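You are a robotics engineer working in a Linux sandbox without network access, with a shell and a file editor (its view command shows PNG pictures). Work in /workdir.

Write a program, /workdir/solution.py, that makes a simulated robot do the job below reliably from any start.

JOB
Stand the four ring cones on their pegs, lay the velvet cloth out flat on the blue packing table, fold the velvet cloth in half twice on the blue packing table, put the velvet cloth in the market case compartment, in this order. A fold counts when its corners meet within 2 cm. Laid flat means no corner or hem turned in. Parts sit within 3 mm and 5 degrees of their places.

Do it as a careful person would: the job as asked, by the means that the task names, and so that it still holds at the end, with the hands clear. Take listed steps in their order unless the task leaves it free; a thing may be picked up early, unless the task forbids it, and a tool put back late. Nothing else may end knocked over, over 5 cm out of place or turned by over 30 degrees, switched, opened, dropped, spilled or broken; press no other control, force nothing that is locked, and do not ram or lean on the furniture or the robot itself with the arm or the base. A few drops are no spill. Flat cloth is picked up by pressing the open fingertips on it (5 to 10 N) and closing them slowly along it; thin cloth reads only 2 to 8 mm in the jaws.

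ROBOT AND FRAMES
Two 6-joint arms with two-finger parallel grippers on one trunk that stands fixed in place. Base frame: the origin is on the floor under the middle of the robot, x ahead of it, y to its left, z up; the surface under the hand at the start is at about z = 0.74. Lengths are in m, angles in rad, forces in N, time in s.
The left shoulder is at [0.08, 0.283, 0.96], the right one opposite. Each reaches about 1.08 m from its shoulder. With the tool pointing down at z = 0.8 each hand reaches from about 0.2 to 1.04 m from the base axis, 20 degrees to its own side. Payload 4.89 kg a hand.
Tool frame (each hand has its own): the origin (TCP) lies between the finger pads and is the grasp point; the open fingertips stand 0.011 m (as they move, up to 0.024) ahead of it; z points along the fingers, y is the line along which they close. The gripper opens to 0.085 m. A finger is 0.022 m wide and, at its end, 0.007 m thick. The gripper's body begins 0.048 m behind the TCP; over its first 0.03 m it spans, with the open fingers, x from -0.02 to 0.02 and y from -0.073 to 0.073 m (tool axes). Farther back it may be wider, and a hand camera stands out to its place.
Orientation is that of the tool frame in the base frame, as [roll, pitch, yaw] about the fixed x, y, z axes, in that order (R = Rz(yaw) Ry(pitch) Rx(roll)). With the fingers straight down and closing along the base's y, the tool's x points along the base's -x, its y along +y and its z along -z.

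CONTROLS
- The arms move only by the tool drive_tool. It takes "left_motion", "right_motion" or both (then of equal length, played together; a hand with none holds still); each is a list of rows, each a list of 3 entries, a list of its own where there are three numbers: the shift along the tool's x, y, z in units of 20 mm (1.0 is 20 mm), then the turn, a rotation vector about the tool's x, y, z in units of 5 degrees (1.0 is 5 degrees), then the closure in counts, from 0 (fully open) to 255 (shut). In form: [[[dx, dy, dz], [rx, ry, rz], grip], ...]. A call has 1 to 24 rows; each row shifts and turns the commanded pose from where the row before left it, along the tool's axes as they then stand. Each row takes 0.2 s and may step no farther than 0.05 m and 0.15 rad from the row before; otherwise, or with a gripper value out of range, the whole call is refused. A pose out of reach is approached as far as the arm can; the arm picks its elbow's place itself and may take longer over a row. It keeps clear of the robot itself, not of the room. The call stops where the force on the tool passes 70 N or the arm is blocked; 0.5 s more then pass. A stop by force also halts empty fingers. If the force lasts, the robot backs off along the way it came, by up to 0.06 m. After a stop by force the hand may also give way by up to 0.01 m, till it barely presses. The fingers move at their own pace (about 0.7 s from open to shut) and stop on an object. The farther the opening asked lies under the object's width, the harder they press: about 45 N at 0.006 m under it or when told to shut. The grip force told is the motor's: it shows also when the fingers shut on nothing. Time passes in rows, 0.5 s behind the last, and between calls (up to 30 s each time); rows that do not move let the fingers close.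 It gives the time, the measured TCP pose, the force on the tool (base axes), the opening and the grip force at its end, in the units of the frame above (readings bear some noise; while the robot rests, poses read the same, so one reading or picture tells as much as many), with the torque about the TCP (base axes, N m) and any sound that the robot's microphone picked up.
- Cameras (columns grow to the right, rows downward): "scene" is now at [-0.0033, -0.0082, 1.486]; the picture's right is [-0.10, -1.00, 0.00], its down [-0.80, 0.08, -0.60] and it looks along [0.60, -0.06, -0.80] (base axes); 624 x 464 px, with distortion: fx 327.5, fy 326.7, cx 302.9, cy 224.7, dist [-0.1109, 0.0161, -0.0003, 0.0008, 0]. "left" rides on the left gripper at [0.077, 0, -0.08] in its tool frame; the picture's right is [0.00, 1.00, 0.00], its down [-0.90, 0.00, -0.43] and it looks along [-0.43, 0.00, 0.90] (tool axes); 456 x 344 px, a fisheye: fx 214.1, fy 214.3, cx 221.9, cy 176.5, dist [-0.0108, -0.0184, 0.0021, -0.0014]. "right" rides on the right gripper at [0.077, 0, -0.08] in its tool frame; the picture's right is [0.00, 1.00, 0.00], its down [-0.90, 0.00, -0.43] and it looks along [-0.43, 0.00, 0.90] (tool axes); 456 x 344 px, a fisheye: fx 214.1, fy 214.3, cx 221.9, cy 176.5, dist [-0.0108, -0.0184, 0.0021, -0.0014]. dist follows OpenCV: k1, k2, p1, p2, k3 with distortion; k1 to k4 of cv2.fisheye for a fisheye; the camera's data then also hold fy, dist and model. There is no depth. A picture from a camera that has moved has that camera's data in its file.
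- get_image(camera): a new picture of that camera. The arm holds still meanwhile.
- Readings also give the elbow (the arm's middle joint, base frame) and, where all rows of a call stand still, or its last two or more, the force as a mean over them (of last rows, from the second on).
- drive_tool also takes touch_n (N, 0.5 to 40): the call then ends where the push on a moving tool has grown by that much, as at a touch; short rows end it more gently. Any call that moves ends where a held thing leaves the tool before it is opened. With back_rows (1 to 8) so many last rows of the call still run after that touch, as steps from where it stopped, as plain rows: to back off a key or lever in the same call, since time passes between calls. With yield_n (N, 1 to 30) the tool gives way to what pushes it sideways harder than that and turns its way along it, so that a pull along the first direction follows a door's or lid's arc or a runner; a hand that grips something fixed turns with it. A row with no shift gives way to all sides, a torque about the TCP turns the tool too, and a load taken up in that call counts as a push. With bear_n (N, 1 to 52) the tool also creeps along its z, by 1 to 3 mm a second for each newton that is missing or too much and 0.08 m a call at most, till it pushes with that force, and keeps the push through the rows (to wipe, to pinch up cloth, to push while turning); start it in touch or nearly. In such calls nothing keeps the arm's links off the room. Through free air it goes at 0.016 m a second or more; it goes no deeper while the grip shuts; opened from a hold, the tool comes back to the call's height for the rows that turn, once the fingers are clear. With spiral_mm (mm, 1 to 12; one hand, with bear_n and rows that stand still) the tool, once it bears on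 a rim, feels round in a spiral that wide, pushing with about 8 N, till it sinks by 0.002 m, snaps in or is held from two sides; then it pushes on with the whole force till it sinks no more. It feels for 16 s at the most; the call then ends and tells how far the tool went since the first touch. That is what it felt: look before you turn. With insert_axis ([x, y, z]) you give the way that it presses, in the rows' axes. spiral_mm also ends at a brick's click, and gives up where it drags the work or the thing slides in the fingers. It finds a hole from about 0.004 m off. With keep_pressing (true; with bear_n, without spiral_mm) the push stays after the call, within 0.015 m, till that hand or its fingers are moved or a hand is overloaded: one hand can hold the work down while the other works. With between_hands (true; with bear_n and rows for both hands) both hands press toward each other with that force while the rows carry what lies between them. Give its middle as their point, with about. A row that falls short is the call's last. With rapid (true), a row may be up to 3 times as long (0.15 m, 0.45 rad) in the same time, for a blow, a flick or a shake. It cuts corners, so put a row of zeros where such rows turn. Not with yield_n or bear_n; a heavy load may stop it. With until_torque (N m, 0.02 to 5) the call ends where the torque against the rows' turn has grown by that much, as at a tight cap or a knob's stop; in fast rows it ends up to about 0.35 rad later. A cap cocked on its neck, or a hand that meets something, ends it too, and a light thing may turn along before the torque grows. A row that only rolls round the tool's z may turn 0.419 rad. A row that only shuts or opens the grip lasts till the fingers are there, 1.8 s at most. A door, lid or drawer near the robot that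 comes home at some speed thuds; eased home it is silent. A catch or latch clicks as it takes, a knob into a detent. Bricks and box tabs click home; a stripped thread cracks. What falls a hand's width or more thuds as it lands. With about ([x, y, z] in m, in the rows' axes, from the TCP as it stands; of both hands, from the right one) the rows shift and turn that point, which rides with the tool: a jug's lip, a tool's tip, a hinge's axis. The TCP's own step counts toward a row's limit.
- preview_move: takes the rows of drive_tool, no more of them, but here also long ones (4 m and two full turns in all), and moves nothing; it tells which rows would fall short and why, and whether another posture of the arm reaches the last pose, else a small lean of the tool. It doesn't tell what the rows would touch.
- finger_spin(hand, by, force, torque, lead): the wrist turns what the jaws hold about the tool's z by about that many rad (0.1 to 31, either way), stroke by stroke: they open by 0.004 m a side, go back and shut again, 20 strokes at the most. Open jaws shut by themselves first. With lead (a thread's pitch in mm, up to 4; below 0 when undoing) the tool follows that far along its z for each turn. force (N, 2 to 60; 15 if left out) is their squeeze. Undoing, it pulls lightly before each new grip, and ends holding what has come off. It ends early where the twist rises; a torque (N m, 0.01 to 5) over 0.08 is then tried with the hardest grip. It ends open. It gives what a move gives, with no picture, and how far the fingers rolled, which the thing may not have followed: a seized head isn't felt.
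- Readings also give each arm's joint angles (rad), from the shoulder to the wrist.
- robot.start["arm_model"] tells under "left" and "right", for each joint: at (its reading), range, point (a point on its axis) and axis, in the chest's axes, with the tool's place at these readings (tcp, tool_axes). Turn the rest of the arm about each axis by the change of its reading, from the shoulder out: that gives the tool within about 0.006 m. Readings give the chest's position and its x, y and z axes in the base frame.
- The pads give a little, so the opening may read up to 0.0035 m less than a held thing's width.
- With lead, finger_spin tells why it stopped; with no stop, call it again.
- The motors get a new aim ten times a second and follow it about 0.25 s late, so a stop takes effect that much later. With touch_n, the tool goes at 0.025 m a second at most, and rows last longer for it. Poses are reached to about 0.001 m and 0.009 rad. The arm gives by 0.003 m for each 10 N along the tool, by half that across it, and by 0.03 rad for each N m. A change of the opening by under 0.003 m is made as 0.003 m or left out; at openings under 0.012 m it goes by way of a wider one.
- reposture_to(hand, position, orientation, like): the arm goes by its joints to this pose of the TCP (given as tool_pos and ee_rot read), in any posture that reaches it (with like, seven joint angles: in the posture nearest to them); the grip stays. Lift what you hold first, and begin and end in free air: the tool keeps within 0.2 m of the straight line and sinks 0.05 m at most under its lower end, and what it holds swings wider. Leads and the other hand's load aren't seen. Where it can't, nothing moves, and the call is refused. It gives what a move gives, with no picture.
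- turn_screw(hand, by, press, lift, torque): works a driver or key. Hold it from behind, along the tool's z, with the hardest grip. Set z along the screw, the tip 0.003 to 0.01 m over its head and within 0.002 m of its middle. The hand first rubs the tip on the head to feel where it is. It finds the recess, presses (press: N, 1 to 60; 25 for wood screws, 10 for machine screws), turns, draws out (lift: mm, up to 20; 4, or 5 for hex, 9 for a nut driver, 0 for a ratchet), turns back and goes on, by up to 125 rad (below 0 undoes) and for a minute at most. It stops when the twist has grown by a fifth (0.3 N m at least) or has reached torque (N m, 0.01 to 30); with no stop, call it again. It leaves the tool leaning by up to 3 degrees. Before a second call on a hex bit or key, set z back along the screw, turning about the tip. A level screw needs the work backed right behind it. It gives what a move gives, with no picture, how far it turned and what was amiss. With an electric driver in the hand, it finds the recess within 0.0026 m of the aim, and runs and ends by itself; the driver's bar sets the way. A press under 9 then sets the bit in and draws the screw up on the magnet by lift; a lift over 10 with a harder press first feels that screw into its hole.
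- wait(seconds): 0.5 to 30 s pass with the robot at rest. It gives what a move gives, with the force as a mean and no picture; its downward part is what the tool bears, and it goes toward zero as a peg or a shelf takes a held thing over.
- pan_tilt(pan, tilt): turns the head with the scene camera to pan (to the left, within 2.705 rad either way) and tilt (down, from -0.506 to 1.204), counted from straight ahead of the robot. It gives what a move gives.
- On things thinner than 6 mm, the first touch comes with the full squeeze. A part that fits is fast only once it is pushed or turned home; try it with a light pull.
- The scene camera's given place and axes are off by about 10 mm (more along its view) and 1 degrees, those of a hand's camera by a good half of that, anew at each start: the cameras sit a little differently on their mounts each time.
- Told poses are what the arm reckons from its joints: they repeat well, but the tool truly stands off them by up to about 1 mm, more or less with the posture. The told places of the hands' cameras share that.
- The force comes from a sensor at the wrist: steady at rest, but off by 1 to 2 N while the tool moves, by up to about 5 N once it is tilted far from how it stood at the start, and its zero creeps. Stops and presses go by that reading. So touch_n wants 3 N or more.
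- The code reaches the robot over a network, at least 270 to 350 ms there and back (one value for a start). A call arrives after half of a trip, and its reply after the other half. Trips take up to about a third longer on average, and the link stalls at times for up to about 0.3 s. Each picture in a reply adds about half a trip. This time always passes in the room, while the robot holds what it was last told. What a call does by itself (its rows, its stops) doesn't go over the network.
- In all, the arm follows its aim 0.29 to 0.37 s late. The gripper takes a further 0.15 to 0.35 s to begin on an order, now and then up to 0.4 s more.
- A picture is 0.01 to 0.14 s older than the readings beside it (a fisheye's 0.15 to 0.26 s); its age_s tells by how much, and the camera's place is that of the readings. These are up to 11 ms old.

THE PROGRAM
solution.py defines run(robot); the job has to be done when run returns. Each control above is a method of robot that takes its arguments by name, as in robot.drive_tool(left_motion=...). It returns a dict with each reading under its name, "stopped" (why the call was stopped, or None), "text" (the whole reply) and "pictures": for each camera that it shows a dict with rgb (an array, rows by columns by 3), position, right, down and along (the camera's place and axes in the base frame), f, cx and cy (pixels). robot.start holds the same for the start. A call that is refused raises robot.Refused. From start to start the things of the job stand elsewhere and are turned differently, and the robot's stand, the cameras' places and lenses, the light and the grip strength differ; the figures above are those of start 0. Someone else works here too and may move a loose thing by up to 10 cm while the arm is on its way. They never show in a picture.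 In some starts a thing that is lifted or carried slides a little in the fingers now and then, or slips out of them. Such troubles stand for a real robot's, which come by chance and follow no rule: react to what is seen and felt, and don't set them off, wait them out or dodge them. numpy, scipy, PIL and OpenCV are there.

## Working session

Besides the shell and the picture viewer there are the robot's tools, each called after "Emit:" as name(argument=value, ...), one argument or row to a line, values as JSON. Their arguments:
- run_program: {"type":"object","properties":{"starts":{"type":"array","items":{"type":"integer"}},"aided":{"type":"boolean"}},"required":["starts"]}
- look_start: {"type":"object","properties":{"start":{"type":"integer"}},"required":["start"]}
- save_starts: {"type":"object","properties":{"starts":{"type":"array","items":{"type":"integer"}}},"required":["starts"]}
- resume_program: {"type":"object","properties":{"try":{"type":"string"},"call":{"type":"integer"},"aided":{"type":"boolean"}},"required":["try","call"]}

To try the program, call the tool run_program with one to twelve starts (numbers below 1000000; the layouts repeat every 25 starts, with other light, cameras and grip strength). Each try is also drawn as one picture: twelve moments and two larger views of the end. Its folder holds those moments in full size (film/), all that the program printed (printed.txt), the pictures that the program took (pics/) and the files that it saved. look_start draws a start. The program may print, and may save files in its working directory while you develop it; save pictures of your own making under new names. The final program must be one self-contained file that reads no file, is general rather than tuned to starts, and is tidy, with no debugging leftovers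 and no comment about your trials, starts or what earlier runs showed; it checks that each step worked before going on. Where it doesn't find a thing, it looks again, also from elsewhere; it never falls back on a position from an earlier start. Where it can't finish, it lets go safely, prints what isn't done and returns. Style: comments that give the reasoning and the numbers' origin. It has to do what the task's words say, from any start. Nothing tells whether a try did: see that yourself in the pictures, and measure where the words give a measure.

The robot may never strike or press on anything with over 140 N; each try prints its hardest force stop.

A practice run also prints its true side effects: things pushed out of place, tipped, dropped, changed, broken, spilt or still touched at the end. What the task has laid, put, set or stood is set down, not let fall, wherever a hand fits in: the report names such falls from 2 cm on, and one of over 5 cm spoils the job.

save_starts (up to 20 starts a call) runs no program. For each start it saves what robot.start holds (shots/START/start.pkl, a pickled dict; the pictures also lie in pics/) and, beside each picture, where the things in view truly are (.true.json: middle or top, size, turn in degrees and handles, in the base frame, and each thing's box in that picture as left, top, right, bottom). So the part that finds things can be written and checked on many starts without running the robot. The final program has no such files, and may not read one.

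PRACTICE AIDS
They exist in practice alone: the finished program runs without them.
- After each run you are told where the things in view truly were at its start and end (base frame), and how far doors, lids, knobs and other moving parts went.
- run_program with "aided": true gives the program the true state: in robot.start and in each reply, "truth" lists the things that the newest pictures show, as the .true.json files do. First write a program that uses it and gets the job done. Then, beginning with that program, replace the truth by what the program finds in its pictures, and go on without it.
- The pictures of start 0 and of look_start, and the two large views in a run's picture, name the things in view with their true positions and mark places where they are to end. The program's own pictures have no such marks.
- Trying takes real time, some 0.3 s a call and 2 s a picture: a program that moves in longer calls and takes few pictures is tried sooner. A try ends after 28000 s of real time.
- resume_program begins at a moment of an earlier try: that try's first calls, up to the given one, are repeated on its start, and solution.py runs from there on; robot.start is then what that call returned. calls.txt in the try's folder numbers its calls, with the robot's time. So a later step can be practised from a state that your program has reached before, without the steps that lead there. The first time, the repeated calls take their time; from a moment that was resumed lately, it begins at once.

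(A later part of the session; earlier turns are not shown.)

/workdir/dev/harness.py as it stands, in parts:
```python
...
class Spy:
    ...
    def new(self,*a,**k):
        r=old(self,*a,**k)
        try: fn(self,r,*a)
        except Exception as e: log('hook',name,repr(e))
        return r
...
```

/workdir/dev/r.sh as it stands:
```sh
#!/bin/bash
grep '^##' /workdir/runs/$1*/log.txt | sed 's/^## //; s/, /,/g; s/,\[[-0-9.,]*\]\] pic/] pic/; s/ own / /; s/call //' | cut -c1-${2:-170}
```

```bash
cd /workdir; cat src/b_see.py
```

```text
# ---------------------------------------------------------------- seeing
class View:
    """One picture of the left hand's fisheye, with the camera's place and the colours in it.

    Colours are taken relative to the table's blue in the same picture, which cancels exposure and
    colour cast. `red` and `blue` are then log(R/G) and log(B/G); they read 0 and 0 on the table,
    0.17 and -0.13 on the board, 0.22 and -0.25 on a cone, 0.49 and -0.52 on the case, and
    0.4 to 1 and -0.1 to 0.3 on the velvet."""

    def __init__(self, picture, hand, mount):
        self.picture, self.hand = picture, hand
        self.place(mount)
        rgb = picture["rgb"].astype(np.float32)
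        logs = np.log(cv2.GaussianBlur(rgb, (0, 0), 0.8) + 2)
        lit = cv2.GaussianBlur(rgb, (0, 0), 1.5).mean(2) > 30
        blueness = cv2.GaussianBlur(logs[..., 2] - logs[..., 0], (0, 0), 1.5)
        table = np.median(logs[lit & (blueness > np.percentile(blueness[lit], 92) - 0.15)], axis=0)
        logs -= table
        self.red, self.blue = logs[..., 0] - logs[..., 1], logs[..., 2] - logs[..., 1]
        self.bright = logs[..., 1]
        self.rgb = rgb / np.exp(table)
        self.open = self.unhidden(rgb)

    def place(self, mount):
        """mount: how far the camera sits off its told place (shift, rotation vector; own axes)."""
        told = np.column_stack([self.picture[axis] for axis in ("right", "down", "along")])
        self.eye = np.array(self.picture["position"]) + told @ mount[:3]
        self.axes = told @ turn(mount[3:])

    def unhidden(self, rgb):
        """The pixels inside the lens's circle that the hand itself doesn't cover."""
        count, parts = cv2.connectedComponents((cv2.GaussianBlur(rgb, (0, 0), 1.5).max(2) < 16).astype(np.uint8))
        corners = parts[[0, 0, -1, -1], [0, -1, 0, -1]]
        hidden = np.isin(parts, corners[corners > 0]).astype(np.uint8)
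        for middle, half in hand_boxes(self.hand.width)[:5]:
            outline = self.pixels(self.hand.p + (middle + half * BOX_CORNERS) @ self.hand.R.T)
            cv2.fillConvexPoly(hidden, cv2.convexHull(outline.astype(np.int32)), 1)
        return cv2.dilate(hidden, np.ones((13, 13), np.uint8)) == 0

    def pixels(self, points):
        c, k = self.picture, self.picture["dist"]
        x, y, z = np.moveaxis((points - self.eye) @ self.axes, -1, 0)
        r = np.hypot(x, y) + 1e-12
        t = np.minimum(np.arctan2(r, z), 1.5)       # the lens's polynomial folds back farther out
        scale = t * (1 + t**2 * (k[0] + t**2 * (k[1] + t**2 * (k[2] + t**2 * k[3])))) / r
        return np.stack([c["f"] * x * scale + c["cx"], c["fy"] * y * scale + c["cy"]], -1)

    def ground(self, pixels, z):
        """Where the rays of these pixels meet the level z."""
        c, k = self.picture, self.picture["dist"]
        a, b = (pixels[..., 0] - c["cx"]) / c["f"], (pixels[..., 1] - c["cy"]) / c["fy"]
        t = r = np.hypot(a, b) + 1e-12
        for _ in range(6):
            t = np.minimum(r / (1 + t**2 * (k[0] + t**2 * (k[1] + t**2 * (k[2] + t**2 * k[3])))), 1.5)
        ray = np.stack([a / r * np.sin(t), b / r * np.sin(t), np.cos(t)], -1) @ self.axes.T
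        return self.eye + ray * ((z - self.eye[2]) / np.minimum(ray[..., 2], -1e-3))[..., None]

    def read(self, field, pixels):
        return map_coordinates(field.astype(np.float32), [pixels[..., 1], pixels[..., 0]], order=1)

    def at(self, field, points):
        return self.read(field, self.pixels(points))

    def shows(self, table, margin):
        """The pixels whose rays end on the table, at least `margin` inside its blue field."""
        grid = np.stack(np.meshgrid(*map(np.arange, self.open.shape[::-1])), -1)
        return self.open & table.covers(self.ground(grid, TOP), margin)

    def is_table(self):
        paler = np.clip(self.bright, 0, 0.3) / 3        # the top's sheen washes its blue out
        return self.open & (np.abs(self.red) < 0.1 + paler) & (np.abs(self.blue) < 0.08 + paler / 2)

    def is_wood(self):
        return self.open & (self.red > 0.33) & (self.blue < -0.33)

    def is_velvet(self):
        return self.open & (self.red + self.blue > 0.22) & (self.red > 0.25)

    def snap(self, field, points, outward, reach):
        """For points near an edge: the pixels where `field` falls most steeply on the way outward,
        and that way's direction in the picture."""
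        start = self.pixels(points)
        along = self.pixels(points + np.cross(UP, outward) * 1e-3) - start
        normal = along[:, ::-1] * [1, -1] / np.linalg.norm(along, axis=1)[:, None]
        normal *= np.sign(np.sum(normal * (self.pixels(points + outward * 1e-3) - start), axis=1))[:, None]
        steps = np.arange(-reach - 3, reach + 3.01, 0.25)
        profile = self.read(field, start[:, None] + steps[:, None] * normal[:, None])
        slope = gaussian_filter1d(profile, 3.0, axis=1, order=1)
        offset = steps[12 + np.argmin(slope[:, 12:-12], axis=1)]
        return start + offset[:, None] * normal, normal


class Frame:
    """A level frame on the table: x along `heading`, y to its left."""

    def __init__(self, x, y, heading):
        self.origin, self.heading = np.array([x, y, 0.0]), heading
        self.x = level(heading)
        self.y = np.cross(UP, self.x)

    def point(self, x, y, z=TOP):
        x, y, z = (np.asarray(value, float)[..., None] for value in (x, y, z))
        return self.origin + x * self.x + y * self.y + z * UP

    def local(self, points):
        return (np.asarray(points)[..., :2] - self.origin[:2]) @ np.array([self.x[:2], self.y[:2]]).T

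    def values(self):
        return np.array([self.origin[0], self.origin[1], self.heading])


class Chart:
    """A square grid of points on a level plane, for looking at pictures as from straight above."""

    def __init__(self, frame, xs, ys, cell, z):
        self.frame, self.corner, self.cell, self.z = frame, np.array([xs[0], ys[0]]), cell, z
        self.points = frame.point(*np.meshgrid(np.arange(*xs, cell), np.arange(*ys, cell)), z)

    def place(self, cells):
        xy = self.corner + np.asarray(cells, float) * self.cell
        return self.frame.point(xy[..., 0], xy[..., 1], self.z)

    def largest(self, mask, trim, bridge=1):
        """Outline (in cells) of the largest patch, without what is thinner than `trim` cells."""
        mask = cv2.morphologyEx(mask.astype(np.uint8), cv2.MORPH_OPEN, np.ones((trim, trim)))
        mask = cv2.morphologyEx(mask, cv2.MORPH_CLOSE, np.ones((bridge, bridge)))
        outlines = cv2.findContours(mask, cv2.RETR_EXTERNAL, cv2.CHAIN_APPROX_NONE)[0]
        return max(outlines, key=cv2.contourArea)[:, 0] if outlines else None

    def rectangle(self, outline):
        """The frame (x along the longer side), length and width of the tightest rectangle."""
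        a, b, c, _ = self.place(cv2.boxPoints(cv2.minAreaRect(outline)))
        long, short = sorted([b - a, c - b], key=np.linalg.norm, reverse=True)
        return Frame(*(a + c)[:2] / 2, heading_of(long)), np.linalg.norm(long), np.linalg.norm(short)


class Table(Frame):
    """The origin is the blue field's corner nearest the robot. x runs along the front edge, away
    from the robot; the field lies at x > 0 and -DEPTH < y < 0, with the room's wall behind it."""
    DEPTH, LENGTH = 0.52, 1.3

    def chart(self, cell, z=TOP, margin=0.0, length=LENGTH):
        return Chart(self, (-margin, length + margin), (-self.DEPTH - margin, margin), cell, z)

    def covers(self, points, margin=0.0):
        x, y = np.moveaxis(self.local(points), -1, 0)
        return (x > margin) & (x < self.LENGTH - margin) & (y < -margin) & (y > margin - self.DEPTH)


def find_table(view):
    """A first idea of the table's frame: the corner of the blue field that is nearest the robot."""
    chart = Chart(Frame(0, 0, 0), (0.0, 1.6), (-0.9, 0.9), 0.004, TOP)
    blue = view.is_table() & (view.red < 0.09)      # a white wall in daylight reads 0.15
    outline = chart.largest(view.at(blue, chart.points) > 0.5, 3, 9)
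    if outline is None:
        return None
    points = chart.place(outline)

    def straightness(heading):      # the long edges gather many points in one line
        across = points @ level(heading + np.pi / 2)
        return np.sum(np.bincount(((across - across.min()) / 0.008).astype(int)).astype(float) ** 2)

    heading = max(np.radians(np.arange(-20, 110, 0.5)), key=straightness)
    frame = Frame(0, 0, heading)
    x, y = frame.local(points).T
    if np.ptp(y) < 0.8 * Table.DEPTH:
        return None
    return Table(*frame.point(x[y > y.max() - 0.8 * Table.DEPTH].min(), y.max())[:2], heading)


def fit_edges(views, samples, field, trusted, start, mount=None):
    """Move a frame (and, if given, the camera's mount) till its edges lie on those in the pictures.
    samples(view) gives edge points and outward directions in that frame; trusted(view, inside,
    outside) tells by the colours on both sides which edges are the ones sought.
    Returns the frame's values, the mount, and the number of edge points that agree within a pixel."""
    values = np.array(start, float) if mount is None else np.r_[start, mount]
    prior = np.array([0.008] * 3 + [0.015] * 3)     # about the mounts' stated scatter

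    def settle(values):
        if mount is not None:
            for view in views:
                view.place(values[3:])
        return Frame(*values[:3])

    def misses(values):
        frame = settle(values)
        return np.concatenate([np.sum((view.pixels(frame.point(*local.T)) - found) * normal, axis=1)
                               for view, local, found, normal in edges])

    for reach in (14, 8, 4, 2):
        frame, edges = settle(values), []
        for view in views:
            local, outward = samples(view, frame)
            outward = outward[:, :1] * frame.x + outward[:, 1:] * frame.y
            found, normal = view.snap(field(view), frame.point(*local.T), outward, reach)
            good = trusted(view, found - 3 * normal, found + 3 * normal)
            edges.append((view, local[good], found[good], normal[good]))
        if sum(len(edge[1]) for edge in edges) < 12:
            return values[:3], mount, 0
        # The slight pull toward `start` holds the frame in a direction that no visible edge fixes.
        values = least_squares(lambda v: np.r_[misses(v), (v[:3] - start) * 60, v[3:] / prior[:len(v) - 3] * 0.3],
                               values, loss="cauchy", f_scale=reach / 5, x_scale=0.01).x
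    return values[:3], values[3:], int(np.sum(np.abs(misses(values)) < 1.0))


def warmth(view):
    """Red less blue is linear in the pixels, so a blurred edge stays in its place."""
    return view.rgb[..., 0] - view.rgb[..., 2]


def fit_table(views, table):
    """Fit the front edge and the near end, where the blue field meets its white edging."""
    along, across = np.linspace(0.03, 0.9, 60), np.linspace(0.03, Table.DEPTH - 0.03, 40)
    local = np.array([[x, 0.0, TOP] for x in along] + [[0.0, -y, TOP] for y in across])
    outward = np.array([[0.0, 1.0]] * len(along) + [[-1.0, 0.0]] * len(across))

    def trusted(view, inside, outside):
        return (view.read(view.is_table(), inside) > 0.9) & (view.read(view.bright, outside) > 0.15)

    values, _, agree = fit_edges(views, lambda view, frame: (local, outward), lambda view: -view.rgb[..., 0],
                                 trusted, table.values())
    return Table(*values) if agree >= 40 else None


def find_case(view, table, heading=None):
    """A first idea of the case's frame, x toward the pegs; `heading` is how it was last seen."""
    chart = table.chart(0.002, TOP + CASE_HEIGHT)
    wood = view.is_wood() & view.shows(table, -RIM)        # the floor is wooden too
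    outline = chart.largest(view.at(wood, chart.points) > 0.5, 3, 7)
    if outline is None:
        return None
    frame, length, width = chart.rectangle(outline)
    if abs(length - CASE_LENGTH) > 0.03 or abs(width - CASE_WIDTH) > 0.03:
        return None

    def divider(frame):         # its top is a bright line with shade on both sides
        grid = np.meshgrid(DIVIDER_X + np.arange(-0.024, 0.024, 0.001), np.linspace(-0.08, 0.08, 30))
        profile = view.at(view.bright, frame.point(*grid, TOP + CASE_HEIGHT)).mean(0)
        return np.max(profile[8:-8] - (profile[:-16] + profile[16:]) / 2)

    both = [frame, Frame(*frame.origin[:2], wrap(frame.heading + np.pi))]
    return max(both, key=divider if heading is None else lambda f: np.cos(f.heading - heading))


def fit_case(views, case, mount=None, agreeing=35):
    """Fit the case's outline against the blue table; returns its frame (or None) and the mount."""
    def samples(view, frame):
        half, eye = np.array([CASE_LENGTH, CASE_WIDTH]) / 2, frame.local(view.eye)
        local, outward = [], []
        for out in np.array([[1.0, 0.0], [0.0, 1.0], [-1.0, 0.0], [0.0, -1.0]]):
            # Seen from outside a wall, the outline is that wall's foot; else it is its top.
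            z = TOP if eye @ out > half @ np.abs(out) else TOP + CASE_HEIGHT
            for share in np.linspace(-0.92, 0.92, 30):
                local.append([*(out + share * out[::-1]) * half, z])
                outward.append(out)
        return np.array(local), np.array(outward)

    def trusted(view, inside, outside):
        return (view.read(view.is_wood(), inside) > 0.5) & (view.read(view.open & (view.red < 0.15), outside) > 0.5)

    values, mount, agree = fit_edges(views, samples, warmth, trusted, case.values(), mount)
    return Frame(*values) if agree >= agreeing * len(views) else None, mount


def peg_places(case):
    """The feet of the four pegs, the one nearest the table's front edge first."""
    return case.point(PEG_X, PEG_PITCH * np.array([1.5, 0.5, -0.5, -1.5]), TOP + WALL)


def find_board(view, table):
    chart = table.chart(0.002, TOP + BOARD_HEIGHT, -0.02)
    grey = view.open & (np.hypot(view.red - 0.17, view.blue + 0.13) < 0.09) & (view.bright < 0.1)
    outline = chart.largest(view.at(grey, chart.points) > 0.5, 9)
    if outline is None:
        return None
    frame, length, width = chart.rectangle(outline)
    if abs(length - BOARD_LENGTH) > 0.03 or abs(width - BOARD_WIDTH) > 0.02:
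        return None
    return frame if frame.x @ table.x > 0 else Frame(*frame.origin[:2], wrap(frame.heading + np.pi))


Cone = namedtuple("Cone", "foot axis")


def cone_circles(cone):
    side = unit(np.cross(cone.axis, [1.0, 0.0, 0.0] if abs(cone.axis[2]) > 0.9 else UP))
    angles = np.linspace(0, 2 * np.pi, 20, endpoint=False)[:, None]
    ring = np.cos(angles) * side + np.sin(angles) * np.cross(cone.axis, side)
    return cone.foot + CONE_PROFILE[:, :1, None] * cone.axis + CONE_PROFILE[:, 1:, None] * ring


class ConeFinder:
    """Fits the cones' outline, in any attitude, to the ivory patches of one or more pictures."""
    ZOOM = 3        # outlines are drawn this much finer than the pixels

    def __init__(self, views, table):
        self.views, self.table, self.votes = views, table, []
        for view in views:
            # Ivory is yellower than the board and the table's sheen, and less red than the wood.
            ivory = (np.clip((-0.15 - view.blue) / 0.06, 0, 1) * np.clip((0.41 - view.red) / 0.08, 0, 1)
                     * np.clip((view.red - 0.05) / 0.1, 0, 1))
            gold = (view.blue < -0.4) & (view.red - 0.2 < -0.3 * view.blue)
            # The table's edging and the wall are ivory as well, so only the blue field votes.
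            vote = ((2 * ivory - 1) * (view.shows(table, 0.008) & ~gold)).astype(np.float32)
            self.votes.append(cv2.resize(vote, None, fx=self.ZOOM, fy=self.ZOOM, interpolation=cv2.INTER_LINEAR))

    def outline(self, view, vote, cone):
        """The part of the votes round the cone's outline, and that outline as a mask on it."""
        circles = (view.pixels(cone_circles(cone)) + 0.5) * self.ZOOM - 0.5
        low = np.clip(circles.min((0, 1)).astype(int), 0, None)
        high = np.clip(circles.max((0, 1)).astype(int) + 2, 0, None)
        patch = vote[low[1]:high[1], low[0]:high[0]]
        mask = np.zeros(patch.shape, np.uint8)
        if mask.size:
            for pair in zip(circles, circles[1:]):
                cv2.fillConvexPoly(mask, cv2.convexHull(((np.vstack(pair) - low) * 16).astype(np.int32)), 1, shift=4)
        return patch, mask > 0

    def support(self, cone):
        """Mean vote inside the outlines, and the ivory that they cover (cm2 in a picture)."""
        total = area = covered = 0.0
        for view, vote in zip(self.views, self.votes):
            patch, mask = self.outline(view, vote, cone)
            total, area = total + patch[mask].sum(), area + np.count_nonzero(patch[mask])
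            covered += patch[mask].sum() * (100 * (view.eye[2] - TOP) / view.picture["f"] / self.ZOOM) ** 2
        return total / max(area, 1), covered / len(self.views)

    def refine(self, make, start, steps):
        def cost(x):
            cone = make(start + x * steps)
            sunk = max(0.0, TOP - cone_circles(cone)[..., 2].min())
            return 500 * sunk - self.support(cone)[1]

        simplex = np.vstack([np.zeros(len(steps)), np.eye(len(steps))])
        best = minimize(cost, simplex[0], method="Nelder-Mead",
                        options=dict(initial_simplex=simplex, xatol=0.03, fatol=0.01)).x
        return make(start + best * steps)

    def upright(self, foot):
        return self.refine(lambda v: Cone(at_height(v, foot[2]), UP), foot[:2], np.full(2, 0.004))

    def free(self, cone):
        """Refit in all five freedoms, turning about the middle of the thick part."""
        def make(v):
            axis = unit(cone.axis + v[3] * side + v[4] * np.cross(cone.axis, side))
            return Cone(v[:3] - 0.02 * axis, axis)

        side = unit(cone_circles(cone)[0, 0] - cone.foot)
        return self.refine(make, np.r_[cone.foot + 0.02 * cone.axis, 0, 0], np.array([0.004] * 3 + [0.2] * 2))

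    def claim(self, cone):
        for view, vote in zip(self.views, self.votes):
            patch, mask = self.outline(view, vote, cone)
            if mask.size:
                patch[cv2.dilate(mask.astype(np.uint8), np.ones((9, 9))) > 0] = 0

    def stands_on(self, foot):
        """Board and case floor are equally high; the bare table shows as blue round the foot."""
        ring = foot + 0.023 * np.array([level(a) for a in np.linspace(0, 2 * np.pi, 24, endpoint=False)])
        blue = np.mean([view.at(view.is_table(), ring) for view in self.views])
        return TOP if blue > 0.3 else TOP + BOARD_HEIGHT

    def seated(self, peg):
        cone = self.upright(peg)
        if np.linalg.norm(cone.foot - peg) > 0.0045 or self.support(cone)[0] < 0.55:
            return False
        self.claim(cone)
        return True

    def fit(self, middle, least_tilt, *guesses):
        """The cone whose thick part is near `middle`: upright, unless a tilted one fits clearly better."""
        lying = [Cone(middle - 0.018 * level(a), level(a)) for a in np.radians(np.arange(0, 360, 20))]
        standing = self.upright(at_height(middle, TOP + BOARD_HEIGHT))
        standing = self.upright(at_height(standing.foot, self.stands_on(standing.foot)))
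        guesses += (standing, self.free(max(lying, key=lambda guess: self.support(guess)[1])))
        tipped = max(map(self.free, guesses), key=lambda fit: self.support(fit)[1])
        # With its three more freedoms the free fit always does a little better.
        better = self.support(tipped)[1] > (1 + least_tilt / 4) * self.support(standing)[1]
        return tipped if better and tipped.axis[2] < np.cos(least_tilt) else standing

    def loose(self, most):
        """Up to `most` cones that aren't claimed yet, starting from the thickest ivory patches."""
        cones = []
        for view, vote in zip(self.views, self.votes):
            tried = np.ones(vote.shape, np.uint8)
            for _ in range(most + 4):
                depth = cv2.distanceTransform((vote > 0).astype(np.uint8) * tried, cv2.DIST_L2, 3)
                _, thickness, _, pixel = cv2.minMaxLoc(depth)
                if len(cones) == most or thickness < 3 * self.ZOOM:
                    break
                cv2.circle(tried, pixel, int(1.5 * thickness), 0, -1)
                # A cone that leans by less than 30 degrees rights itself unless something holds it.
                cone = self.fit(view.ground(np.array(pixel) / self.ZOOM, TOP + 0.02), np.radians(30))
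                mean, covered = self.support(cone)
                if mean > 0.5 and covered > 3:      # from straight above a cone covers 7 cm2
                    cones.append(cone)
                    self.claim(cone)
        return cones


Corner = namedtuple("Corner", "point inward angle")


class Cloth:
    """The cloth's outline: points about 1 mm apart that run anticlockwise."""

    def __init__(self, points, view=None):
        self.view = view
        lengths = np.r_[0, np.cumsum(np.linalg.norm(np.diff(points, axis=0), axis=1))]
        even = np.stack([np.interp(np.arange(0, lengths[-1], 0.001), lengths, axis) for axis in points.T], 1)
        even = gaussian_filter1d(even, 1.5, axis=0, mode="wrap")
        area = np.sum(np.cross(even, np.roll(even, -1, axis=0))[:, 2]) / 2
        self.points, self.area = even if area > 0 else even[::-1], abs(area)
        self.middle = (even.min(0) + even.max(0)) / 2
        along = np.roll(self.points, -4, axis=0) - np.roll(self.points, 4, axis=0)
        self.outward = np.cross(along, UP) / np.linalg.norm(along, axis=1)[:, None]

    def depth(self, point):
        """How far a point lies inside the outline."""
        return cv2.pointPolygonTest(self.points[:, :2].astype(np.float32), (float(point[0]), float(point[1])), True)

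    def corners(self):
        """The places where the outline turns outward sharply, judged over 18 mm on either side."""
        ahead, behind = (np.roll(self.points, shift, axis=0) - self.points for shift in (-18, 18))
        angles = np.arctan2(np.cross(ahead, behind)[:, 2], np.sum(ahead * behind, axis=1)) % (2 * np.pi)
        sharpest = np.all([angles <= np.roll(angles, shift) for shift in range(-15, 16)], axis=0)
        return [Corner(self.points[i], unit(unit(ahead[i]) + unit(behind[i])), angles[i])
                for i in np.nonzero(sharpest & (angles < np.radians(140)))[0]]

    def quadrangle(self):
        """The points where the lines of the four sides cross, anticlockwise."""
        box = cv2.boxPoints(cv2.minAreaRect(self.points[:, :2].astype(np.float32))).astype(float)
        box = box[np.argsort([heading_of(corner - box.mean(0)) for corner in box])]
        lines = []
        for a, b in zip(box, np.roll(box, -1, axis=0)):
            along = unit(b - a)
            share = (self.points[:, :2] - a) @ along / np.linalg.norm(b - a)
            facing = self.outward[:, :2] @ [along[1], -along[0]] > 0.7
            side = self.points[facing & (np.abs(share - 0.5) < 0.42), :2]
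            if len(side) < 5:
                side = np.array([a, b])
            dx, dy, x, y = cv2.fitLine(side.astype(np.float32), cv2.DIST_L1, 0, 1e-4, 1e-3).ravel()
            lines.append([dy, -dx, dx * y - dy * x])
        crossings = np.cross(np.roll(lines, 1, axis=0), lines)
        return np.c_[crossings[:, :2] / crossings[:, 2:], np.full(4, self.points[0, 2])]

    def hems(self, direction):
        """The quadrangle's corners, beginning with the right one of the side that faces `direction`."""
        corners = self.quadrangle()
        return np.roll(corners, -np.argmax((corners + np.roll(corners, -1, axis=0)) @ direction), axis=0)

    def shortfalls(self, length, width):
        """Lay a rectangle over the outline, its length along the outline's longer side. Returns
        points round that rectangle, the way outward at each, and how far the cloth stays behind."""
        def outside(values):
            beyond = np.abs(Frame(*values).local(self.points)) - half
            return np.linalg.norm(np.maximum(beyond, 0), axis=1) + np.minimum(beyond.max(1), 0)

        def misfit(values):     # cloth may be missing inside the rectangle, but can't lie outside it
            distance = outside(values)
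            return np.sum(np.where(distance > 0, 2 * distance, 0.004 * np.log1p(np.abs(distance) / 0.004)))

        half = np.array([length, width]) / 2
        a, b, c, _ = self.quadrangle()
        start = np.r_[self.middle[:2], heading_of(max(b - a, c - b, key=np.linalg.norm))]
        simplex = start + np.vstack([np.zeros(3), np.diag([0.01, 0.01, 0.05])])
        frame = Frame(*minimize(misfit, start, method="Nelder-Mead", options=dict(initial_simplex=simplex)).x)
        shares = np.array([[x, y] for x in np.linspace(-1, 1, 7) for y in np.linspace(-1, 1, 7) if max(abs(x), abs(y)) == 1])
        points = frame.point(*(shares * half).T)
        outward = [unit(np.fix(x) * frame.x + np.fix(y) * frame.y) for x, y in shares]
        return points, np.array(outward), np.array([-self.depth(point) for point in points])

    def agrees_with(self, view, near):
        """Whether the outline round the point `near` is still where a new picture shows it."""
        close = np.linalg.norm(self.points - near, axis=1) < 0.07
        inside, outside = (self.points[close] + self.outward[close] * way for way in (-0.008, 0.012))
        seen = (view.at(view.open, inside) > 0.9) & (view.at(view.open, outside) > 0.9)
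        same = (view.at(view.is_velvet(), inside) > 0.5) & (view.at(view.is_velvet(), outside) < 0.5)
        return np.count_nonzero(same & seen) >= 0.5 * np.count_nonzero(seen)


def find_cloth(view, table, z):
    """The cloth, as far as it is over the table, and whether the picture shows all of it."""
    chart = table.chart(0.001, z, RIM)
    outline = chart.largest(view.at(view.is_velvet(), chart.points) > 0.5, 4, 7)
    if outline is None or cv2.contourArea(outline) < 2000:      # mm2; a tight heap covers 10000
        return None, False
    cloth = Cloth(chart.place(outline), view)
    around = cloth.points + 0.006 * cloth.outward
    return cloth, bool(np.all(view.at(view.open, around[table.covers(around)]) > 0.5))
```

```bash
cd /workdir; cat src/cc_cones.py; cat dev/harness.py; dev/r.sh 038
```

```text
# `pose` is where the open hand goes; `held` is the same with the cone midway between the jaws.
Grip = namedtuple("Grip", "pose held across")


def worth(room):
    """More than 12 mm of room is of no use; less than the pictures' 3 mm of error is a risk."""
    return 0.3 * min(room, 0.012) + 3 * min(room - 0.003, 0.0)


def drawn_back(pose, by):
    return pose._replace(p=pose.p - by * pose.R[:, 2])


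class ConeWork:
    """Step one: the four cones onto the pegs."""
    # Where on a cone the pads may begin, and its width there; then the gaps between the open jaws
    # and the cone. The last number of each is its cost, in the units of worth().
    ZONES = ((0.012, 0.030, 0.0), (0.0355, 0.024, 0.004), (0.050, 0.0166, 0.006))
    GAPS = ((0.008, 0.008, 0.0), (0.004, 0.004, 0.002), (0.001, 0.008, 0.005), (0.008, 0.001, 0.005))
    APPROACH = 0.08          # from this far back the fingertips are above all cones
    SLIDE = 0.022            # a cone may slide 20 mm down in the jaws before their opening tells

    def __init__(self, bench):
        self.bench, self.arms = bench, bench.arms
        self.failed = []     # the poses of grips that came to nothing

    def run(self):
        for attempt in range(24):
            try:
                filled, empty, loose = self.survey()
                if not empty:
                    return
                # Clear the case first; then the cone at the bay's end leaves the others out of its way.
                cone = max(loose, key=lambda cone: (self.bench.in_case(cone.foot), cone.foot @ self.bench.case.x))
                others = filled + [other for other in loose if other is not cone]
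                if cone.axis[2] < 1 or any(np.linalg.norm(pose.p - cone.foot) < 0.08 for pose in self.failed):
                    cone = self.look_closely(cone, others, attempt)
                if cone.axis[2] < 1:
                    self.stand_up(cone, others)
                else:
                    self.put_on_peg(cone, empty[0], others)
            except Mishap as mishap:
                print("cones, trying again:", mishap)
                self.bench.free_hands()
        raise Unfinished("not all cones are on their pegs")

    def survey(self):
        """The cones that sit on pegs, the empty pegs, and the cones found elsewhere."""
        bench = self.bench
        views = [bench.find_case_again()]
        x = bench.table.local(bench.case.origin)[0]
        finder = ConeFinder(views, bench.table)
        pegs = peg_places(bench.case)
        seated = [finder.seated(peg) for peg in pegs]
        filled = [Cone(peg, UP) for peg, taken in zip(pegs, seated) if taken]
        empty = [peg for peg, taken in zip(pegs, seated) if not taken]
        if not empty:
            return filled, empty, []
        for places in ([(x, -0.3)], [(x - 0.25, -0.1), (x - 0.25, -0.3)], [(x + 0.3, -0.05), (x + 0.25, -0.25)],
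                       [(x + 0.1, -0.1), (x - 0.1, -0.1)]):
            views += [bench.look_from_front(*place, 0.3) for place in places]
            finder = ConeFinder(views[-2:], bench.table)
            for cone in filled:
                finder.claim(cone)
            loose = finder.loose(len(empty))
            if loose:
                return filled, empty, loose
        raise Mishap("a cone wasn't found")

    def look_closely(self, cone, others, attempt):
        """A cone's attitude from two near views, other ones each time; one alone can't tell its height."""
        middle = cone.foot + 0.02 * cone.axis
        x, y = self.bench.table.local(middle)
        dx, dy, _ = 0.05 * level(0.6 * np.sin(2 * attempt))
        finder = ConeFinder([self.bench.look_from_front(x + side * dx, y + side * dy + 0.02, 0.22) for side in (1, -1)],
                            self.bench.table)
        for other in others:
            finder.claim(other)
        near = finder.fit(middle, np.radians(10), cone)
        if finder.support(near)[0] < 0.45:
            raise Mishap("a cone is no longer where it was")
        return near

    def attitudes(self, cone):
        """The hand's attitudes that close across the cone and lean by 42 degrees at most, with their
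        costs. A fallen cone can be stood up at once if the hand comes from its tip's side, within 60
        degrees, with the camera on that side too."""
        upright = cone.axis[2] == 1
        side = unit(cone_circles(cone)[0, 0] - cone.foot)
        for roll, swing in itertools.product(range(0, 360, 10), range(-40, 41, 4) if upright else range(-174, 180, 12)):
            y = turn(cone.axis * np.radians(roll)) @ side
            z = turn(y * np.radians(swing)) @ -cone.axis
            R = np.column_stack([np.cross(y, z), y, z])
            lean = np.arccos(min(1.0, -z[2]))
            cost = 0.001 * (1 + R[:, 0] @ self.bench.case.y) + (0.03 if upright else 0.003) * lean
            if lean < np.radians(42):
                yield cost + 0.007 * (not self.can_raise(cone, R)), R

    @staticmethod
    def can_raise(cone, R):
        return -R[:, 2] @ cone.axis > (0.49 if R[:, 0] @ cone.axis > 0 else 0.75)

    def best_grip(self, cone, others):
        obstacles = self.bench.obstacles(others)
        floor = max(TOP, cone_circles(cone)[..., 2].min())
        options = [(cost + zone[2] + gaps[2], R, zone, gaps) for cost, R in self.attitudes(cone)
                   for zone in self.ZONES for gaps in self.GAPS]
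        best, best_score = None, -np.inf
        for cost, R, (begin, across, _), (one, other, _) in sorted(options, key=lambda option: option[0]):
            if worth(1.0) - cost < best_score:
                break
            # The fingertips pass the cone's axis by 12 mm, as far as the floor lets them.
            along = begin + 0.012 * abs(R[:, 2] @ cone.axis) + FINGER_HALF_WIDTH * abs(R[:, 0] @ cone.axis)
            tips, width = cone.foot + along * cone.axis + 0.012 * R[:, 2], across + one + other
            lowest = tips[2] - FINGER_HALF_WIDTH * abs(R[2, 0]) - (width / 2 + 0.007) * abs(R[2, 1])
            short = max(0.0, floor + 0.002 - lowest) / -R[2, 2]
            held = drawn_back(Pose(tips, R, width), TIP_SHUT + short)
            pose = held._replace(p=held.p + (one - other) / 2 * R[:, 1])
            if short > 0.009 or not reaches("left", raised(pose, 0.11)) or not reaches("left", pose):
                continue
            alike = sum(np.linalg.norm(pose.p - old.p) < 0.012 and abs(R[:, 1] @ old.R[:, 1]) > 0.9 for old in self.failed)
            room = min(clearance(drawn_back(pose, back), obstacles) for back in (0.0, 0.02, 0.045))
            score = worth(room) - cost - 0.5 * short - 0.012 * alike
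            if score > best_score:
                best, best_score = Grip(pose, held, across), score
        if best is None:
            raise Unfinished("a cone is out of reach")
        return best

    def best_place(self, cone, grip, middles, rise, others):
        """The hand's pose that brings the middle of the cone's thick part to one of `middles`, with
        its axis at the angle `rise` above the level."""
        obstacles = self.bench.obstacles(others)
        across = grip.held.R[:, 1]
        held = np.column_stack([cone.axis, across, np.cross(cone.axis, across)])
        options = []
        for middle, heading, side in itertools.product(middles, np.radians(np.arange(0, 360, 10)), (1, -1)):
            axis, y = np.cos(rise) * level(heading) + np.sin(rise) * UP, side * level(heading + np.pi / 2)
            Q = np.column_stack([axis, y, np.cross(axis, y)]) @ held.T
            pose = Pose(middle + Q @ (grip.held.p - cone.foot - 0.02 * cone.axis), Q @ grip.held.R, grip.across + 0.012)
            if pose.R[2, 2] < -0.4 and all(reaches("left", raised(pose, up)) for up in (0.0, 0.12)):
                turned = np.linalg.norm(attitude("left", pose) - attitude("left", grip.held))
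                # Leaning across the arm's plane keeps the wrist's joints off the table.
                options.append((worth(clearance(pose, obstacles)) - 0.01 * pose.R[2, 2] - 0.0003 * turned
                                - 0.003 * abs(pose.R[:, 2] @ level(azimuth("left", pose)))
                                - 0.002 * axis @ self.bench.case.x, pose))
        if not options:
            self.failed.append(grip.pose)
            raise Mishap("the cone can't be set down from this grip")
        return max(options, key=lambda option: option[0])[1]

    def take(self, grip):
        """Come down on a cone by feel, close, and make sure that it is in the jaws."""
        arms = self.arms
        arms.move({"left": [drawn_back(grip.pose, self.APPROACH - 0.01)]})
        touched = arms.move({"left": [grip.pose]}, step=0.01, touch_n=6)
        if np.linalg.norm(arms.pose("left").p - grip.pose.p) < 0.006:
            arms.move({"left": [drawn_back(arms.pose("left"), 0.002 if touched else 0.0)._replace(width=grip.across)]})
            arms.hold(["left"], SHUT)
            if abs(arms.opening("left") - grip.across) < (0.004 if grip.across > 0.025 else 0.008):
                return
            arms.hold(["left"], grip.pose.width)
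        self.failed.append(grip.pose)
        arms.move({"left": [drawn_back(grip.pose, self.APPROACH)]}, step=0.02)
        raise Mishap("the jaws didn't get round a cone")

    def put_down(self, place):
        """Lower by feel from above `place`, and let go slowly."""
        self.arms.move({"left": [raised(place, -0.008)._replace(width=None)]}, step=0.005, touch_n=3)
        self.arms.hold(["left"], place.width, rows=4)
        self.arms.move({"left": [drawn_back(self.arms.pose("left"), self.APPROACH)]}, step=0.02)

    @staticmethod
    def crowded(route, others, near):
        points = np.vstack([np.linspace(a, b, 30) for a, b in zip(route, route[1:])])
        return any(np.linalg.norm((points - other.foot)[:, :2], axis=1).min() < near for other in others)

    def put_on_peg(self, cone, peg, others):
        bench, arms = self.bench, self.arms
        grip = self.best_grip(cone, others)
        seat = self.best_place(cone, grip, [peg + 0.02 * UP], np.pi / 2, others)
        bench.travel(left=drawn_back(grip.pose, self.APPROACH))
        finder = ConeFinder([bench.picture()], bench.table)
        near = finder.upright(cone.foot)
        if np.linalg.norm(near.foot - cone.foot) > 0.01 or finder.support(near)[0] < 0.5:
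            self.failed.append(grip.pose)
            raise Mishap("a cone is no longer where it was")
        grip = Grip(*(pose._replace(p=pose.p + near.foot - cone.foot) for pose in grip[:2]), grip.across)
        self.take(grip)

        # Low over the case's walls, so that a cone that slips has only a short fall, and into the
        # bay from the compartment, clear of the cones that are there.
        before = seat._replace(p=seat.p - 0.065 * bench.case.x)
        over = BOARD_HEIGHT + CONE_HEIGHT if self.crowded([grip.pose.p, before.p, seat.p], others, 0.046) else CASE_HEIGHT

        def carry(*poses):
            slid = 0.014 * (arms.opening("left") < grip.across - 0.004)
            z = TOP + over + self.SLIDE + slid + grip.held.p[2] - cone.foot[2]
            arms.move({"left": [Pose(at_height(pose.p, z), pose.R) for pose in poses]}, step=0.03)
            return slid

        carry(grip.pose)
        carry(grip.pose, before)
        if bench.case_is_in_place():
            slid = carry(before, seat)
            if self.seat(seat, PEG_HEIGHT + self.SLIDE + slid):
                arms.hold(["left"], seat.width)
                arms.move({"left": [drawn_back(arms.pose("left"), self.APPROACH)]}, step=0.03)
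                return
            carry(seat)
        carry(before, grip.pose)
        self.put_down(grip.pose)
        raise Mishap("a cone didn't find its peg")

    def seat(self, seat, above):
        """Lower by feel, push gently so that the peg's point guides the cone, and only then feel
        round. A cone can only have slid down in the jaws, so at full depth it is on its peg."""
        arms = self.arms
        upward = seat.R.T @ UP

        def is_down():
            return arms.pose("left").p[2] < seat.p[2] + 0.006

        # The jaws centre the cone along their own line; across it the pictures' error remains.
        for aside in (0.0, 0.003, -0.003):
            goal = Pose(seat.p + aside * unit(at_height(seat.R[:, 0], 0)), seat.R)
            arms.move({"left": [Pose(at_height(p, seat.p[2] + above), seat.R) for p in (arms.pose("left").p, goal.p)]})
            arms.move({"left": [raised(goal, -0.003)]}, step=0.005, touch_n=4)
            if not is_down():
                arms.hold(["left"], rows=12, bear_n=6, insert_axis=(-upward).tolist())
            if is_down():
                return True
            felt = arms.hold(["left"], rows=3, bear_n=8, spiral_mm=4, insert_axis=(-upward).tolist())
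            if is_down() or "sank" in (felt or ""):
                return True
        return False

    def stand_up(self, cone, others):
        """Bring a fallen cone into the empty compartment, whose walls keep it from rolling away.
        Stand it up there if the grip allows; else lay it down, to be taken anew."""
        bench, arms = self.bench, self.arms
        grip = self.best_grip(cone, others)
        # The last 8 degrees are left to the cone, which rights itself from 30.
        rise, height = (np.radians(82), 0.022) if self.can_raise(cone, grip.pose.R) else (0.0, CONE_RADIUS)
        spots = [bench.case.point(COMPARTMENT_X + x, y, TOP + WALL + height) for x in (-0.02, 0.02) for y in (0, -0.04, 0.04)]
        spots = [spot for spot in spots if not self.crowded([spot, spot], others, 0.06)] or spots
        place = self.best_place(cone, grip, spots, rise, others)
        bench.travel(left=drawn_back(grip.pose, self.APPROACH))
        self.take(grip)
        over = BOARD_HEIGHT + CONE_HEIGHT if self.crowded([grip.pose.p, place.p], others, 0.09) else CASE_HEIGHT
        z = TOP + over + 0.07           # the cone's far end swings this far below the hand at most
        arms.move({"left": [Pose(at_height(pose.p, z), pose.R) for pose in (grip.pose, place)]
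                   + [raised(place, self.SLIDE)._replace(width=None)]}, step=0.03)
        self.put_down(place)

# ---- dev harness
import pickle, time, builtins
np.set_printoptions(precision=4, suppress=True, linewidth=200)
class Spy:
    def __init__(s, robot): s.r=robot; s.start=robot.start; s.last=robot.start; s.Refused=robot.Refused; s.n=0; s.calls=0; s.T={}; s.note(robot.start)
    def note(s, r):
        T={}
        for t in r.get('truth') or []: T.setdefault(t['name'],[]).append(t)
        s.T.update(T)
    def get_image(s, **kw):
        r=s.r.get_image(**kw); s.calls+=1; s.note(r)
        pickle.dump((r['pictures'][kw['camera']],{k:v for k,v in r.items() if k!='pictures'},{k:v for k,v in s.last.items() if k!='pictures'},BENCH[0].mount if BENCH else None),open('p%02d.pkl'%s.n,'wb')); s.n+=1
        return r
    def drive_tool(s, **kw):
        s.last=r=s.r.drive_tool(**kw); s.calls+=1; s.note(r)
        extra=[l for l in r['text'].split('\n') if not l.startswith(('t:','left_','right_','chest','head','left joints','right joints'))]
        log('call',s.calls,'t',r['t'],{k:v for k,v in kw.items() if 'motion' not in k},*[(r[h+'_tool_pos'],r[h+'_opening'],r[h+'_finger_force'],r[h+'_ft_force']) for h in HANDS if h+'_motion' in kw],' | '.join(extra)[:300])
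        if 'touch_n' in kw and 'right_motion' in kw: log('## spread',round(np.linalg.norm(np.array(r['left_tool_pos'])-r['right_tool_pos']),3),bool(r['stopped']),'call',s.calls)
        o=_own()[0]
        if o is not None and BENCH and BENCH[0].table: log('    own',s.calls,np.round(np.c_[BENCH[0].table.local(o),o[:,2]-TOP]*1000).astype(int).tolist(),'hands',[np.round(np.r_[BENCH[0].table.local(np.array(r[h+'_tool_pos'])),r[h+'_tool_pos'][2]-TOP]*1000).astype(int).tolist() for h in HANDS])
        return r
    def __getattr__(s,k): return getattr(s.r,k)
BENCH=[]; SPY=[]; LOG=open('log.txt','w')
def log(*a): builtins.print(*a,file=LOG,flush=True)
def print(*a): log('##',*a); builtins.print(*[str(x)[:110] for x in a])
def wrap_after(cls,name,fn):
    old=getattr(cls,name)
    def new(self,*a,**k):
        r=old(self,*a,**k)
        try: fn(self,r,*a)
        except Exception as e: log('hook',name,repr(e))
        return r
    setattr(cls,name,new)
wrap_after(Bench,'__init__',lambda s,r,*a:BENCH.append(s))
def _case(b,r,*a):
    t=SPY[0].T.get('market case'); log('## case',b.case.values(),'table',b.table.values(),'mount',b.mount,'pic',SPY[0].n)
    if t: log('## case err',(b.case.origin[:2]-t[0]['centre'][:2])*1000,round(np.degrees(wrap(b.case.heading-np.pi))-t[0]['yaw'],1))
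wrap_after(Bench,'calibrate',_case); wrap_after(Bench,'find_case_again',_case)
def _cerr(c):
    t=SPY[0].T.get('ring cone')
    if not t: return np.round(c.foot,3).tolist(),np.round(c.axis,2).tolist()
    m=c.foot+0.04*c.axis; q=min(t,key=lambda x:np.linalg.norm(m-x['centre'])); return np.round((m-q['centre'])*1000,1).tolist(),round(np.degrees(np.arccos(c.axis[2]))),q['tilt']
wrap_after(ConeWork,'survey',lambda s,r:log('## survey',len(r[0]),[_cerr(c) for c in r[2]],'pic',SPY[0].n))
wrap_after(ConeWork,'take',lambda s,r,g,*a:log('## take',g.across,'w',round(g.pose.width,3),'o',s.arms.opening('left'),'lean',round(np.degrees(np.arccos(-g.pose.R[2,2]))),'z',round(g.pose.p[2]-TOP,3),'call',SPY[0].calls))
wrap_after(ConeWork,'look_closely',lambda s,r,*a:log('## close',_cerr(r),'pic',SPY[0].n))
wrap_after(ConeWork,'stand_up',lambda s,r,*a:log('## stood up; call',SPY[0].calls))
wrap_after(Bench,'case_is_in_place',lambda s,r,*a:r or log('## CASE NOT IN PLACE pic',SPY[0].n-1))
wrap_after(ConeWork,'seat',lambda s,r,g,*a:log('## seat',r,np.round((s.arms.pose('left').p-g.p)*1000,1),'call',SPY[0].calls))
def _own():
    t=SPY[0].T.get('velvet cloth')
    return (np.array(t[0]['own_corners']),t[0]) if t else (None,None)
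def _cl(tag):
    def f(s,r,*a):
        o,t=_own(); extra=''
        if tag=='find':
            q=r.hems(s.table.y); extra='quad %s sides %s miss %.3f area %.4f pic %d'%(np.round(s.table.local(q)*1000).astype(int).tolist(),np.round(np.linalg.norm(np.roll(q,-1,0)-q,axis=1)*1000).astype(int).tolist(),r.shortfalls(*((.295,.295) if r.area>0.06 else (.295,.1475) if r.area>0.033 else (.1475,.1475)))[2].max(),r.area,SPY[0].n-1)+' box %s'%np.round(np.sort(cv2.minAreaRect(r.points[:,:2].astype(np.float32)*1000)[1])).tolist()
        if o is None: return log('##',tag,'call',SPY[0].calls,extra)
        q=np.round(np.c_[s.table.local(o),o[:,2]-TOP]*1000).astype(int)
        if tag in ('pinch','take_at_edge'): extra=' '.join('o%.1f g%.0f'%(s.arms.opening(h)*1000,s.arms.now[h+'_finger_force']) for h in HANDS)
        D=np.linalg.norm(o[:,None]-o[None],axis=2)*1000; H=np.linalg.norm((o[:,None]-o[None])[...,:2],axis=2)*1000
        if tag=='first_fold': extra='GAPS %s shear %.0f'%(np.round(np.sort(D[np.triu_indices(4,1)])[:2]).tolist(),s.shear*1000)
        if tag=='find' and D.max()<80: extra+=' GAP3d %.0f level %.0f'%(D.max(),H.max())
        if tag in ('second_fold','stow','tidy'): extra='GAP3d %.0f level %.0f'%(D.max(),H.max())
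        log('##',tag,'call',SPY[0].calls,'own',q.tolist(),'open',t['lies_open'],'top',t['top_z'],extra)
    return f
for n in ('find','pinch','drape','draw_on','smooth','lay_flat','first_fold','second_fold','stow','drag','bring_to_edge','take_at_edge','tidy'): wrap_after(ClothWork,n,_cl(n))
wrap_after(ClothWork,'free_corners',lambda s,r,*a:log('## corners',[[(np.round(s.table.local(c.point),3).tolist(),round(np.degrees(c.angle))) for c in p] for p in r[:3]]))
wrap_after(ClothWork,'corner_pinch',lambda s,r,h,*a:log('## pinch pose',h,r and (s.table.local(r.p),np.degrees(attitude(h,r)))))
wrap_after(Bench,'find_board',lambda s,r:log('## board',r and (s.table.local(r.origin),np.degrees(r.heading)),[(s.table.local(np.array(t['centre'])),t['yaw']+180) for t in SPY[0].T.get('grey cone board',[])],'pic',SPY[0].n-1))
wrap_after(ConeWork,'run',lambda s,r:log('## CONES DONE call',SPY[0].calls,'t',s.arms.now['t']))
def restore(robot,table,case,mount):
    b=Bench(robot); b.table=Table(*table); b.case=Frame(*case); b.mount=np.array(mount); w=ClothWork(b)
    for h in HANDS:
        if robot.start[h+'_finger_force']>5: b.arms.width[h]=SHUT
    return b,b.arms,w
def own(tag=''):
    o,t=_own(); tb=BENCH[0].table; q=np.c_[tb.local(o),o[:,2]-TOP]; A=BENCH[0].arms
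    log('##',tag,'call',SPY[0].calls,'own',np.round(q*1000).astype(int).tolist(),'top',t['top_z'],'hands',[np.round(np.r_[tb.local(A.pose(h).p),A.pose(h).p[2]-TOP,A.opening(h)]*1000,1).tolist() for h in HANDS],'pic',SPY[0].n); return o
def snap(*cams):
    for c in cams: SPY[0].get_image(camera=c)
STARTX= [[0.5, 0.3483], [0.5201, 0.4208], [0.6326, 0.3267], [0.5537, 0.418], [0.6131, 0.3561], [0.6057, 0.3905], [0.5781, 0.4381], [0.5116, 0.3038], [0.5292, 0.3723], [0.508, 0.3763], [0.66, 0.3613], [0.6521, 0.4642], [0.6572, 0.3939], [0.58, 0.3157], [0.5697, 0.4232], [0.552, 0.3899], [0.5781, 0.4671], [0.6484, 0.4307], [0.648, 0.4691], [0.6171, 0.4536], [0.5106, 0.3756], [0.5577, 0.3889], [0.4906, 0.2711], [0.62, 0.3717], [0.522, 0.4187]]
def layout(robot): return int(np.argmin(np.abs(np.array(STARTX)-robot.start['left_tool_pos'][:2]).sum(1)))
_run=run
def run(robot):
    import traceback
    SPY.append(Spy(robot)); t0=time.time()
    try: (globals().get('dev_run') or _run)(SPY[0])
    except Exception as e: log('## CRASH',traceback.format_exc()); builtins.print('CRASH',repr(e)[:80])
    finally: log('## real',round(time.time()-t0),'t',SPY[0].last['t'])
find 7 [[306,-319,1],[13,-319,1],[8,-23,2],[288,-33,20]] open 1.0 top 0.76 quad [[296,-22],[8,-22],[20,-318],[306,-316]] sides [288,297,287,294] miss 0.016 area 0.0848 pi
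pressed 11 [[306,-319,1],[13,-319,1],[8,-23,2],[300,-27,0]] top 0.749 hands [[285.3,-41.7,24.2,36.0]] pic 3
closed 13 [[307,-319,2],[13,-319,1],[8,-23,1],[297,-31,0]] top 0.752 hands [[286.1,-42.2,25.2,25.1]] pic 4
opened 16 [[307,-319,2],[13,-319,1],[8,-23,1],[302,-27,0]] top 0.751 hands [[285.7,-42.1,24.2,36.0]] pic 6
lifted 17 [[307,-319,2],[13,-319,1],[8,-23,1],[301,-26,5]] top 0.75 hands [[285.8,-42.4,62.2,36.0]] pic 6
CRASH Traceback (most recent last):
real 73 t 348.7
```

```bash
cd /workdir; tail -25 runs/038*/log.txt | cut -c1-400; ls runs/038*/ runs/038*/pics; grep -c . runs/038*/calls.txt
```

```text
    own 17 [[307, -319, 2], [13, -319, 1], [8, -23, 1], [301, -26, 5]] hands [[286, -42, 62], [190, -200, 70]]
## lifted call 17 own [[307, -319, 2], [13, -319, 1], [8, -23, 1], [301, -26, 5]] top 0.75 hands [[285.8, -42.4, 62.2, 36.0], [189.6, -199.8, 70.3, 85.3]] pic 6
call 18 t 348.7 {} ([0.4759, -0.0522, 0.8432], 0.0853, 0.3, [-1.8, 1.5, 1.7]) stops so far: 1, the hardest at 83 N | stopped in row 13 (left hand): the force on the tool passed its limit at 83 N (the readings are from after the stop) (hand on the other arm); the commanded pose is now the measured one
    own 18 [[307, -319, 2], [13, -319, 1], [8, -23, 1], [301, -26, 5]] hands [[148, -156, 103], [187, -203, 50]]
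## CRASH Traceback (most recent call last):
  File "solution.py", line 1729, in run
    try: (globals().get('dev_run') or _run)(SPY[0])
         ~~~~~~~~~~~~~~~~~~~~~~~~~~~~~~~~~~^^^^^^^^
  File "solution.py", line 1750, in dev_run
    hp(w,c,d,0.023,0.036,0.026,5); shake(w)
                                   ~~~~~^^^
  File "solution.py", line 1743, in shake
    w.bench.travel(left=Pose(p+0.04*UP,R,OPEN)); A.move({'left':[Pose(p,R)]}); w.press(['left'],4); q=A.pose('left').p
    ~~~~~~~~~~~~~~^^^^^^^^^^^^^^^^^^^^^^^^^^^^^
  File "solution.py", line 758, in travel
    self.arms.move(ways, step=0.05)
    ~~~~~~~~~~~~~~^^^^^^^^^^^^^^^^^
  File "solution.py", line 210, in move
    return self.play(plan, **options)
           ~~~~~~~~~^^^^^^^^^^^^^^^^^
  File "solution.py", line 236, in play
    raise Mishap(stopped)
<run_path>.Mishap: stopped in row 13 (left hand): the force on the tool passed its limit at 83 N (the readings are from after the stop) (hand on the other arm); the commanded pose is now the measured one

## real 73 t 348.7
runs/038_start5/:
calls.txt
film
film.png
log.txt
p00.pkl
p01.pkl
p02.pkl
p03.pkl
p04.pkl
p05.pkl
pics
printed.txt
solution.py

runs/038_start5/pics:
149_left.json
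149_left.png
151_left.json
151_left.png
153_left.json
153_left.png
159_left.json
159_left.png
161_left.json
161_left.png
162_right.json
162_right.png
133
```

```bash
cd /workdir; cat dev/show.py | head -30; python3 - <<'E'
from PIL import Image
import glob
fs=['runs/038_start5/pics/153_left.png','runs/038_start5/pics/161_left.png','runs/038_start5/pics/162_right.png']
ims=[Image.open(f).convert('RGB') for f in fs]
W=Image.new('RGB',(456*3,344))
for i,im in enumerate(ims): W.paste(im,(456*i,0))
W.save('view/a.png')
E
```

```text
import sys,pickle,cv2,numpy as np
# show.py out scale cols files...
out,sc,cols=sys.argv[1],float(sys.argv[2]),int(sys.argv[3]); ims=[]
for f in sys.argv[4:]:
    crop=None
    if '@' in f: f,c=f.split('@'); crop=[int(x) for x in c.split(',')]
    im=pickle.load(open(f,'rb'))[0]['rgb'][:,:,::-1] if f.endswith('pkl') else cv2.imread(f)
    if crop: im=im[crop[1]:crop[3],crop[0]:crop[2]]
    im=cv2.resize(im,None,fx=sc,fy=sc,interpolation=cv2.INTER_CUBIC if sc>=1 else cv2.INTER_AREA).copy()
    cv2.putText(im,f.split('/')[-1][:-4],(3,14),0,0.5,(0,255,255),1); ims.append(im)
H=max(i.shape[0] for i in ims); W=max(i.shape[1] for i in ims)
ims=[np.pad(i,((0,H-i.shape[0]),(0,W-i.shape[1]),(0,0))) for i in ims]
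while len(ims)%cols: ims.append(ims[0]*0)
cv2.imwrite('view/'+out+'.png',np.vstack([np.hstack(ims[i:i+cols]) for i in range(0,len(ims),cols)]))
```

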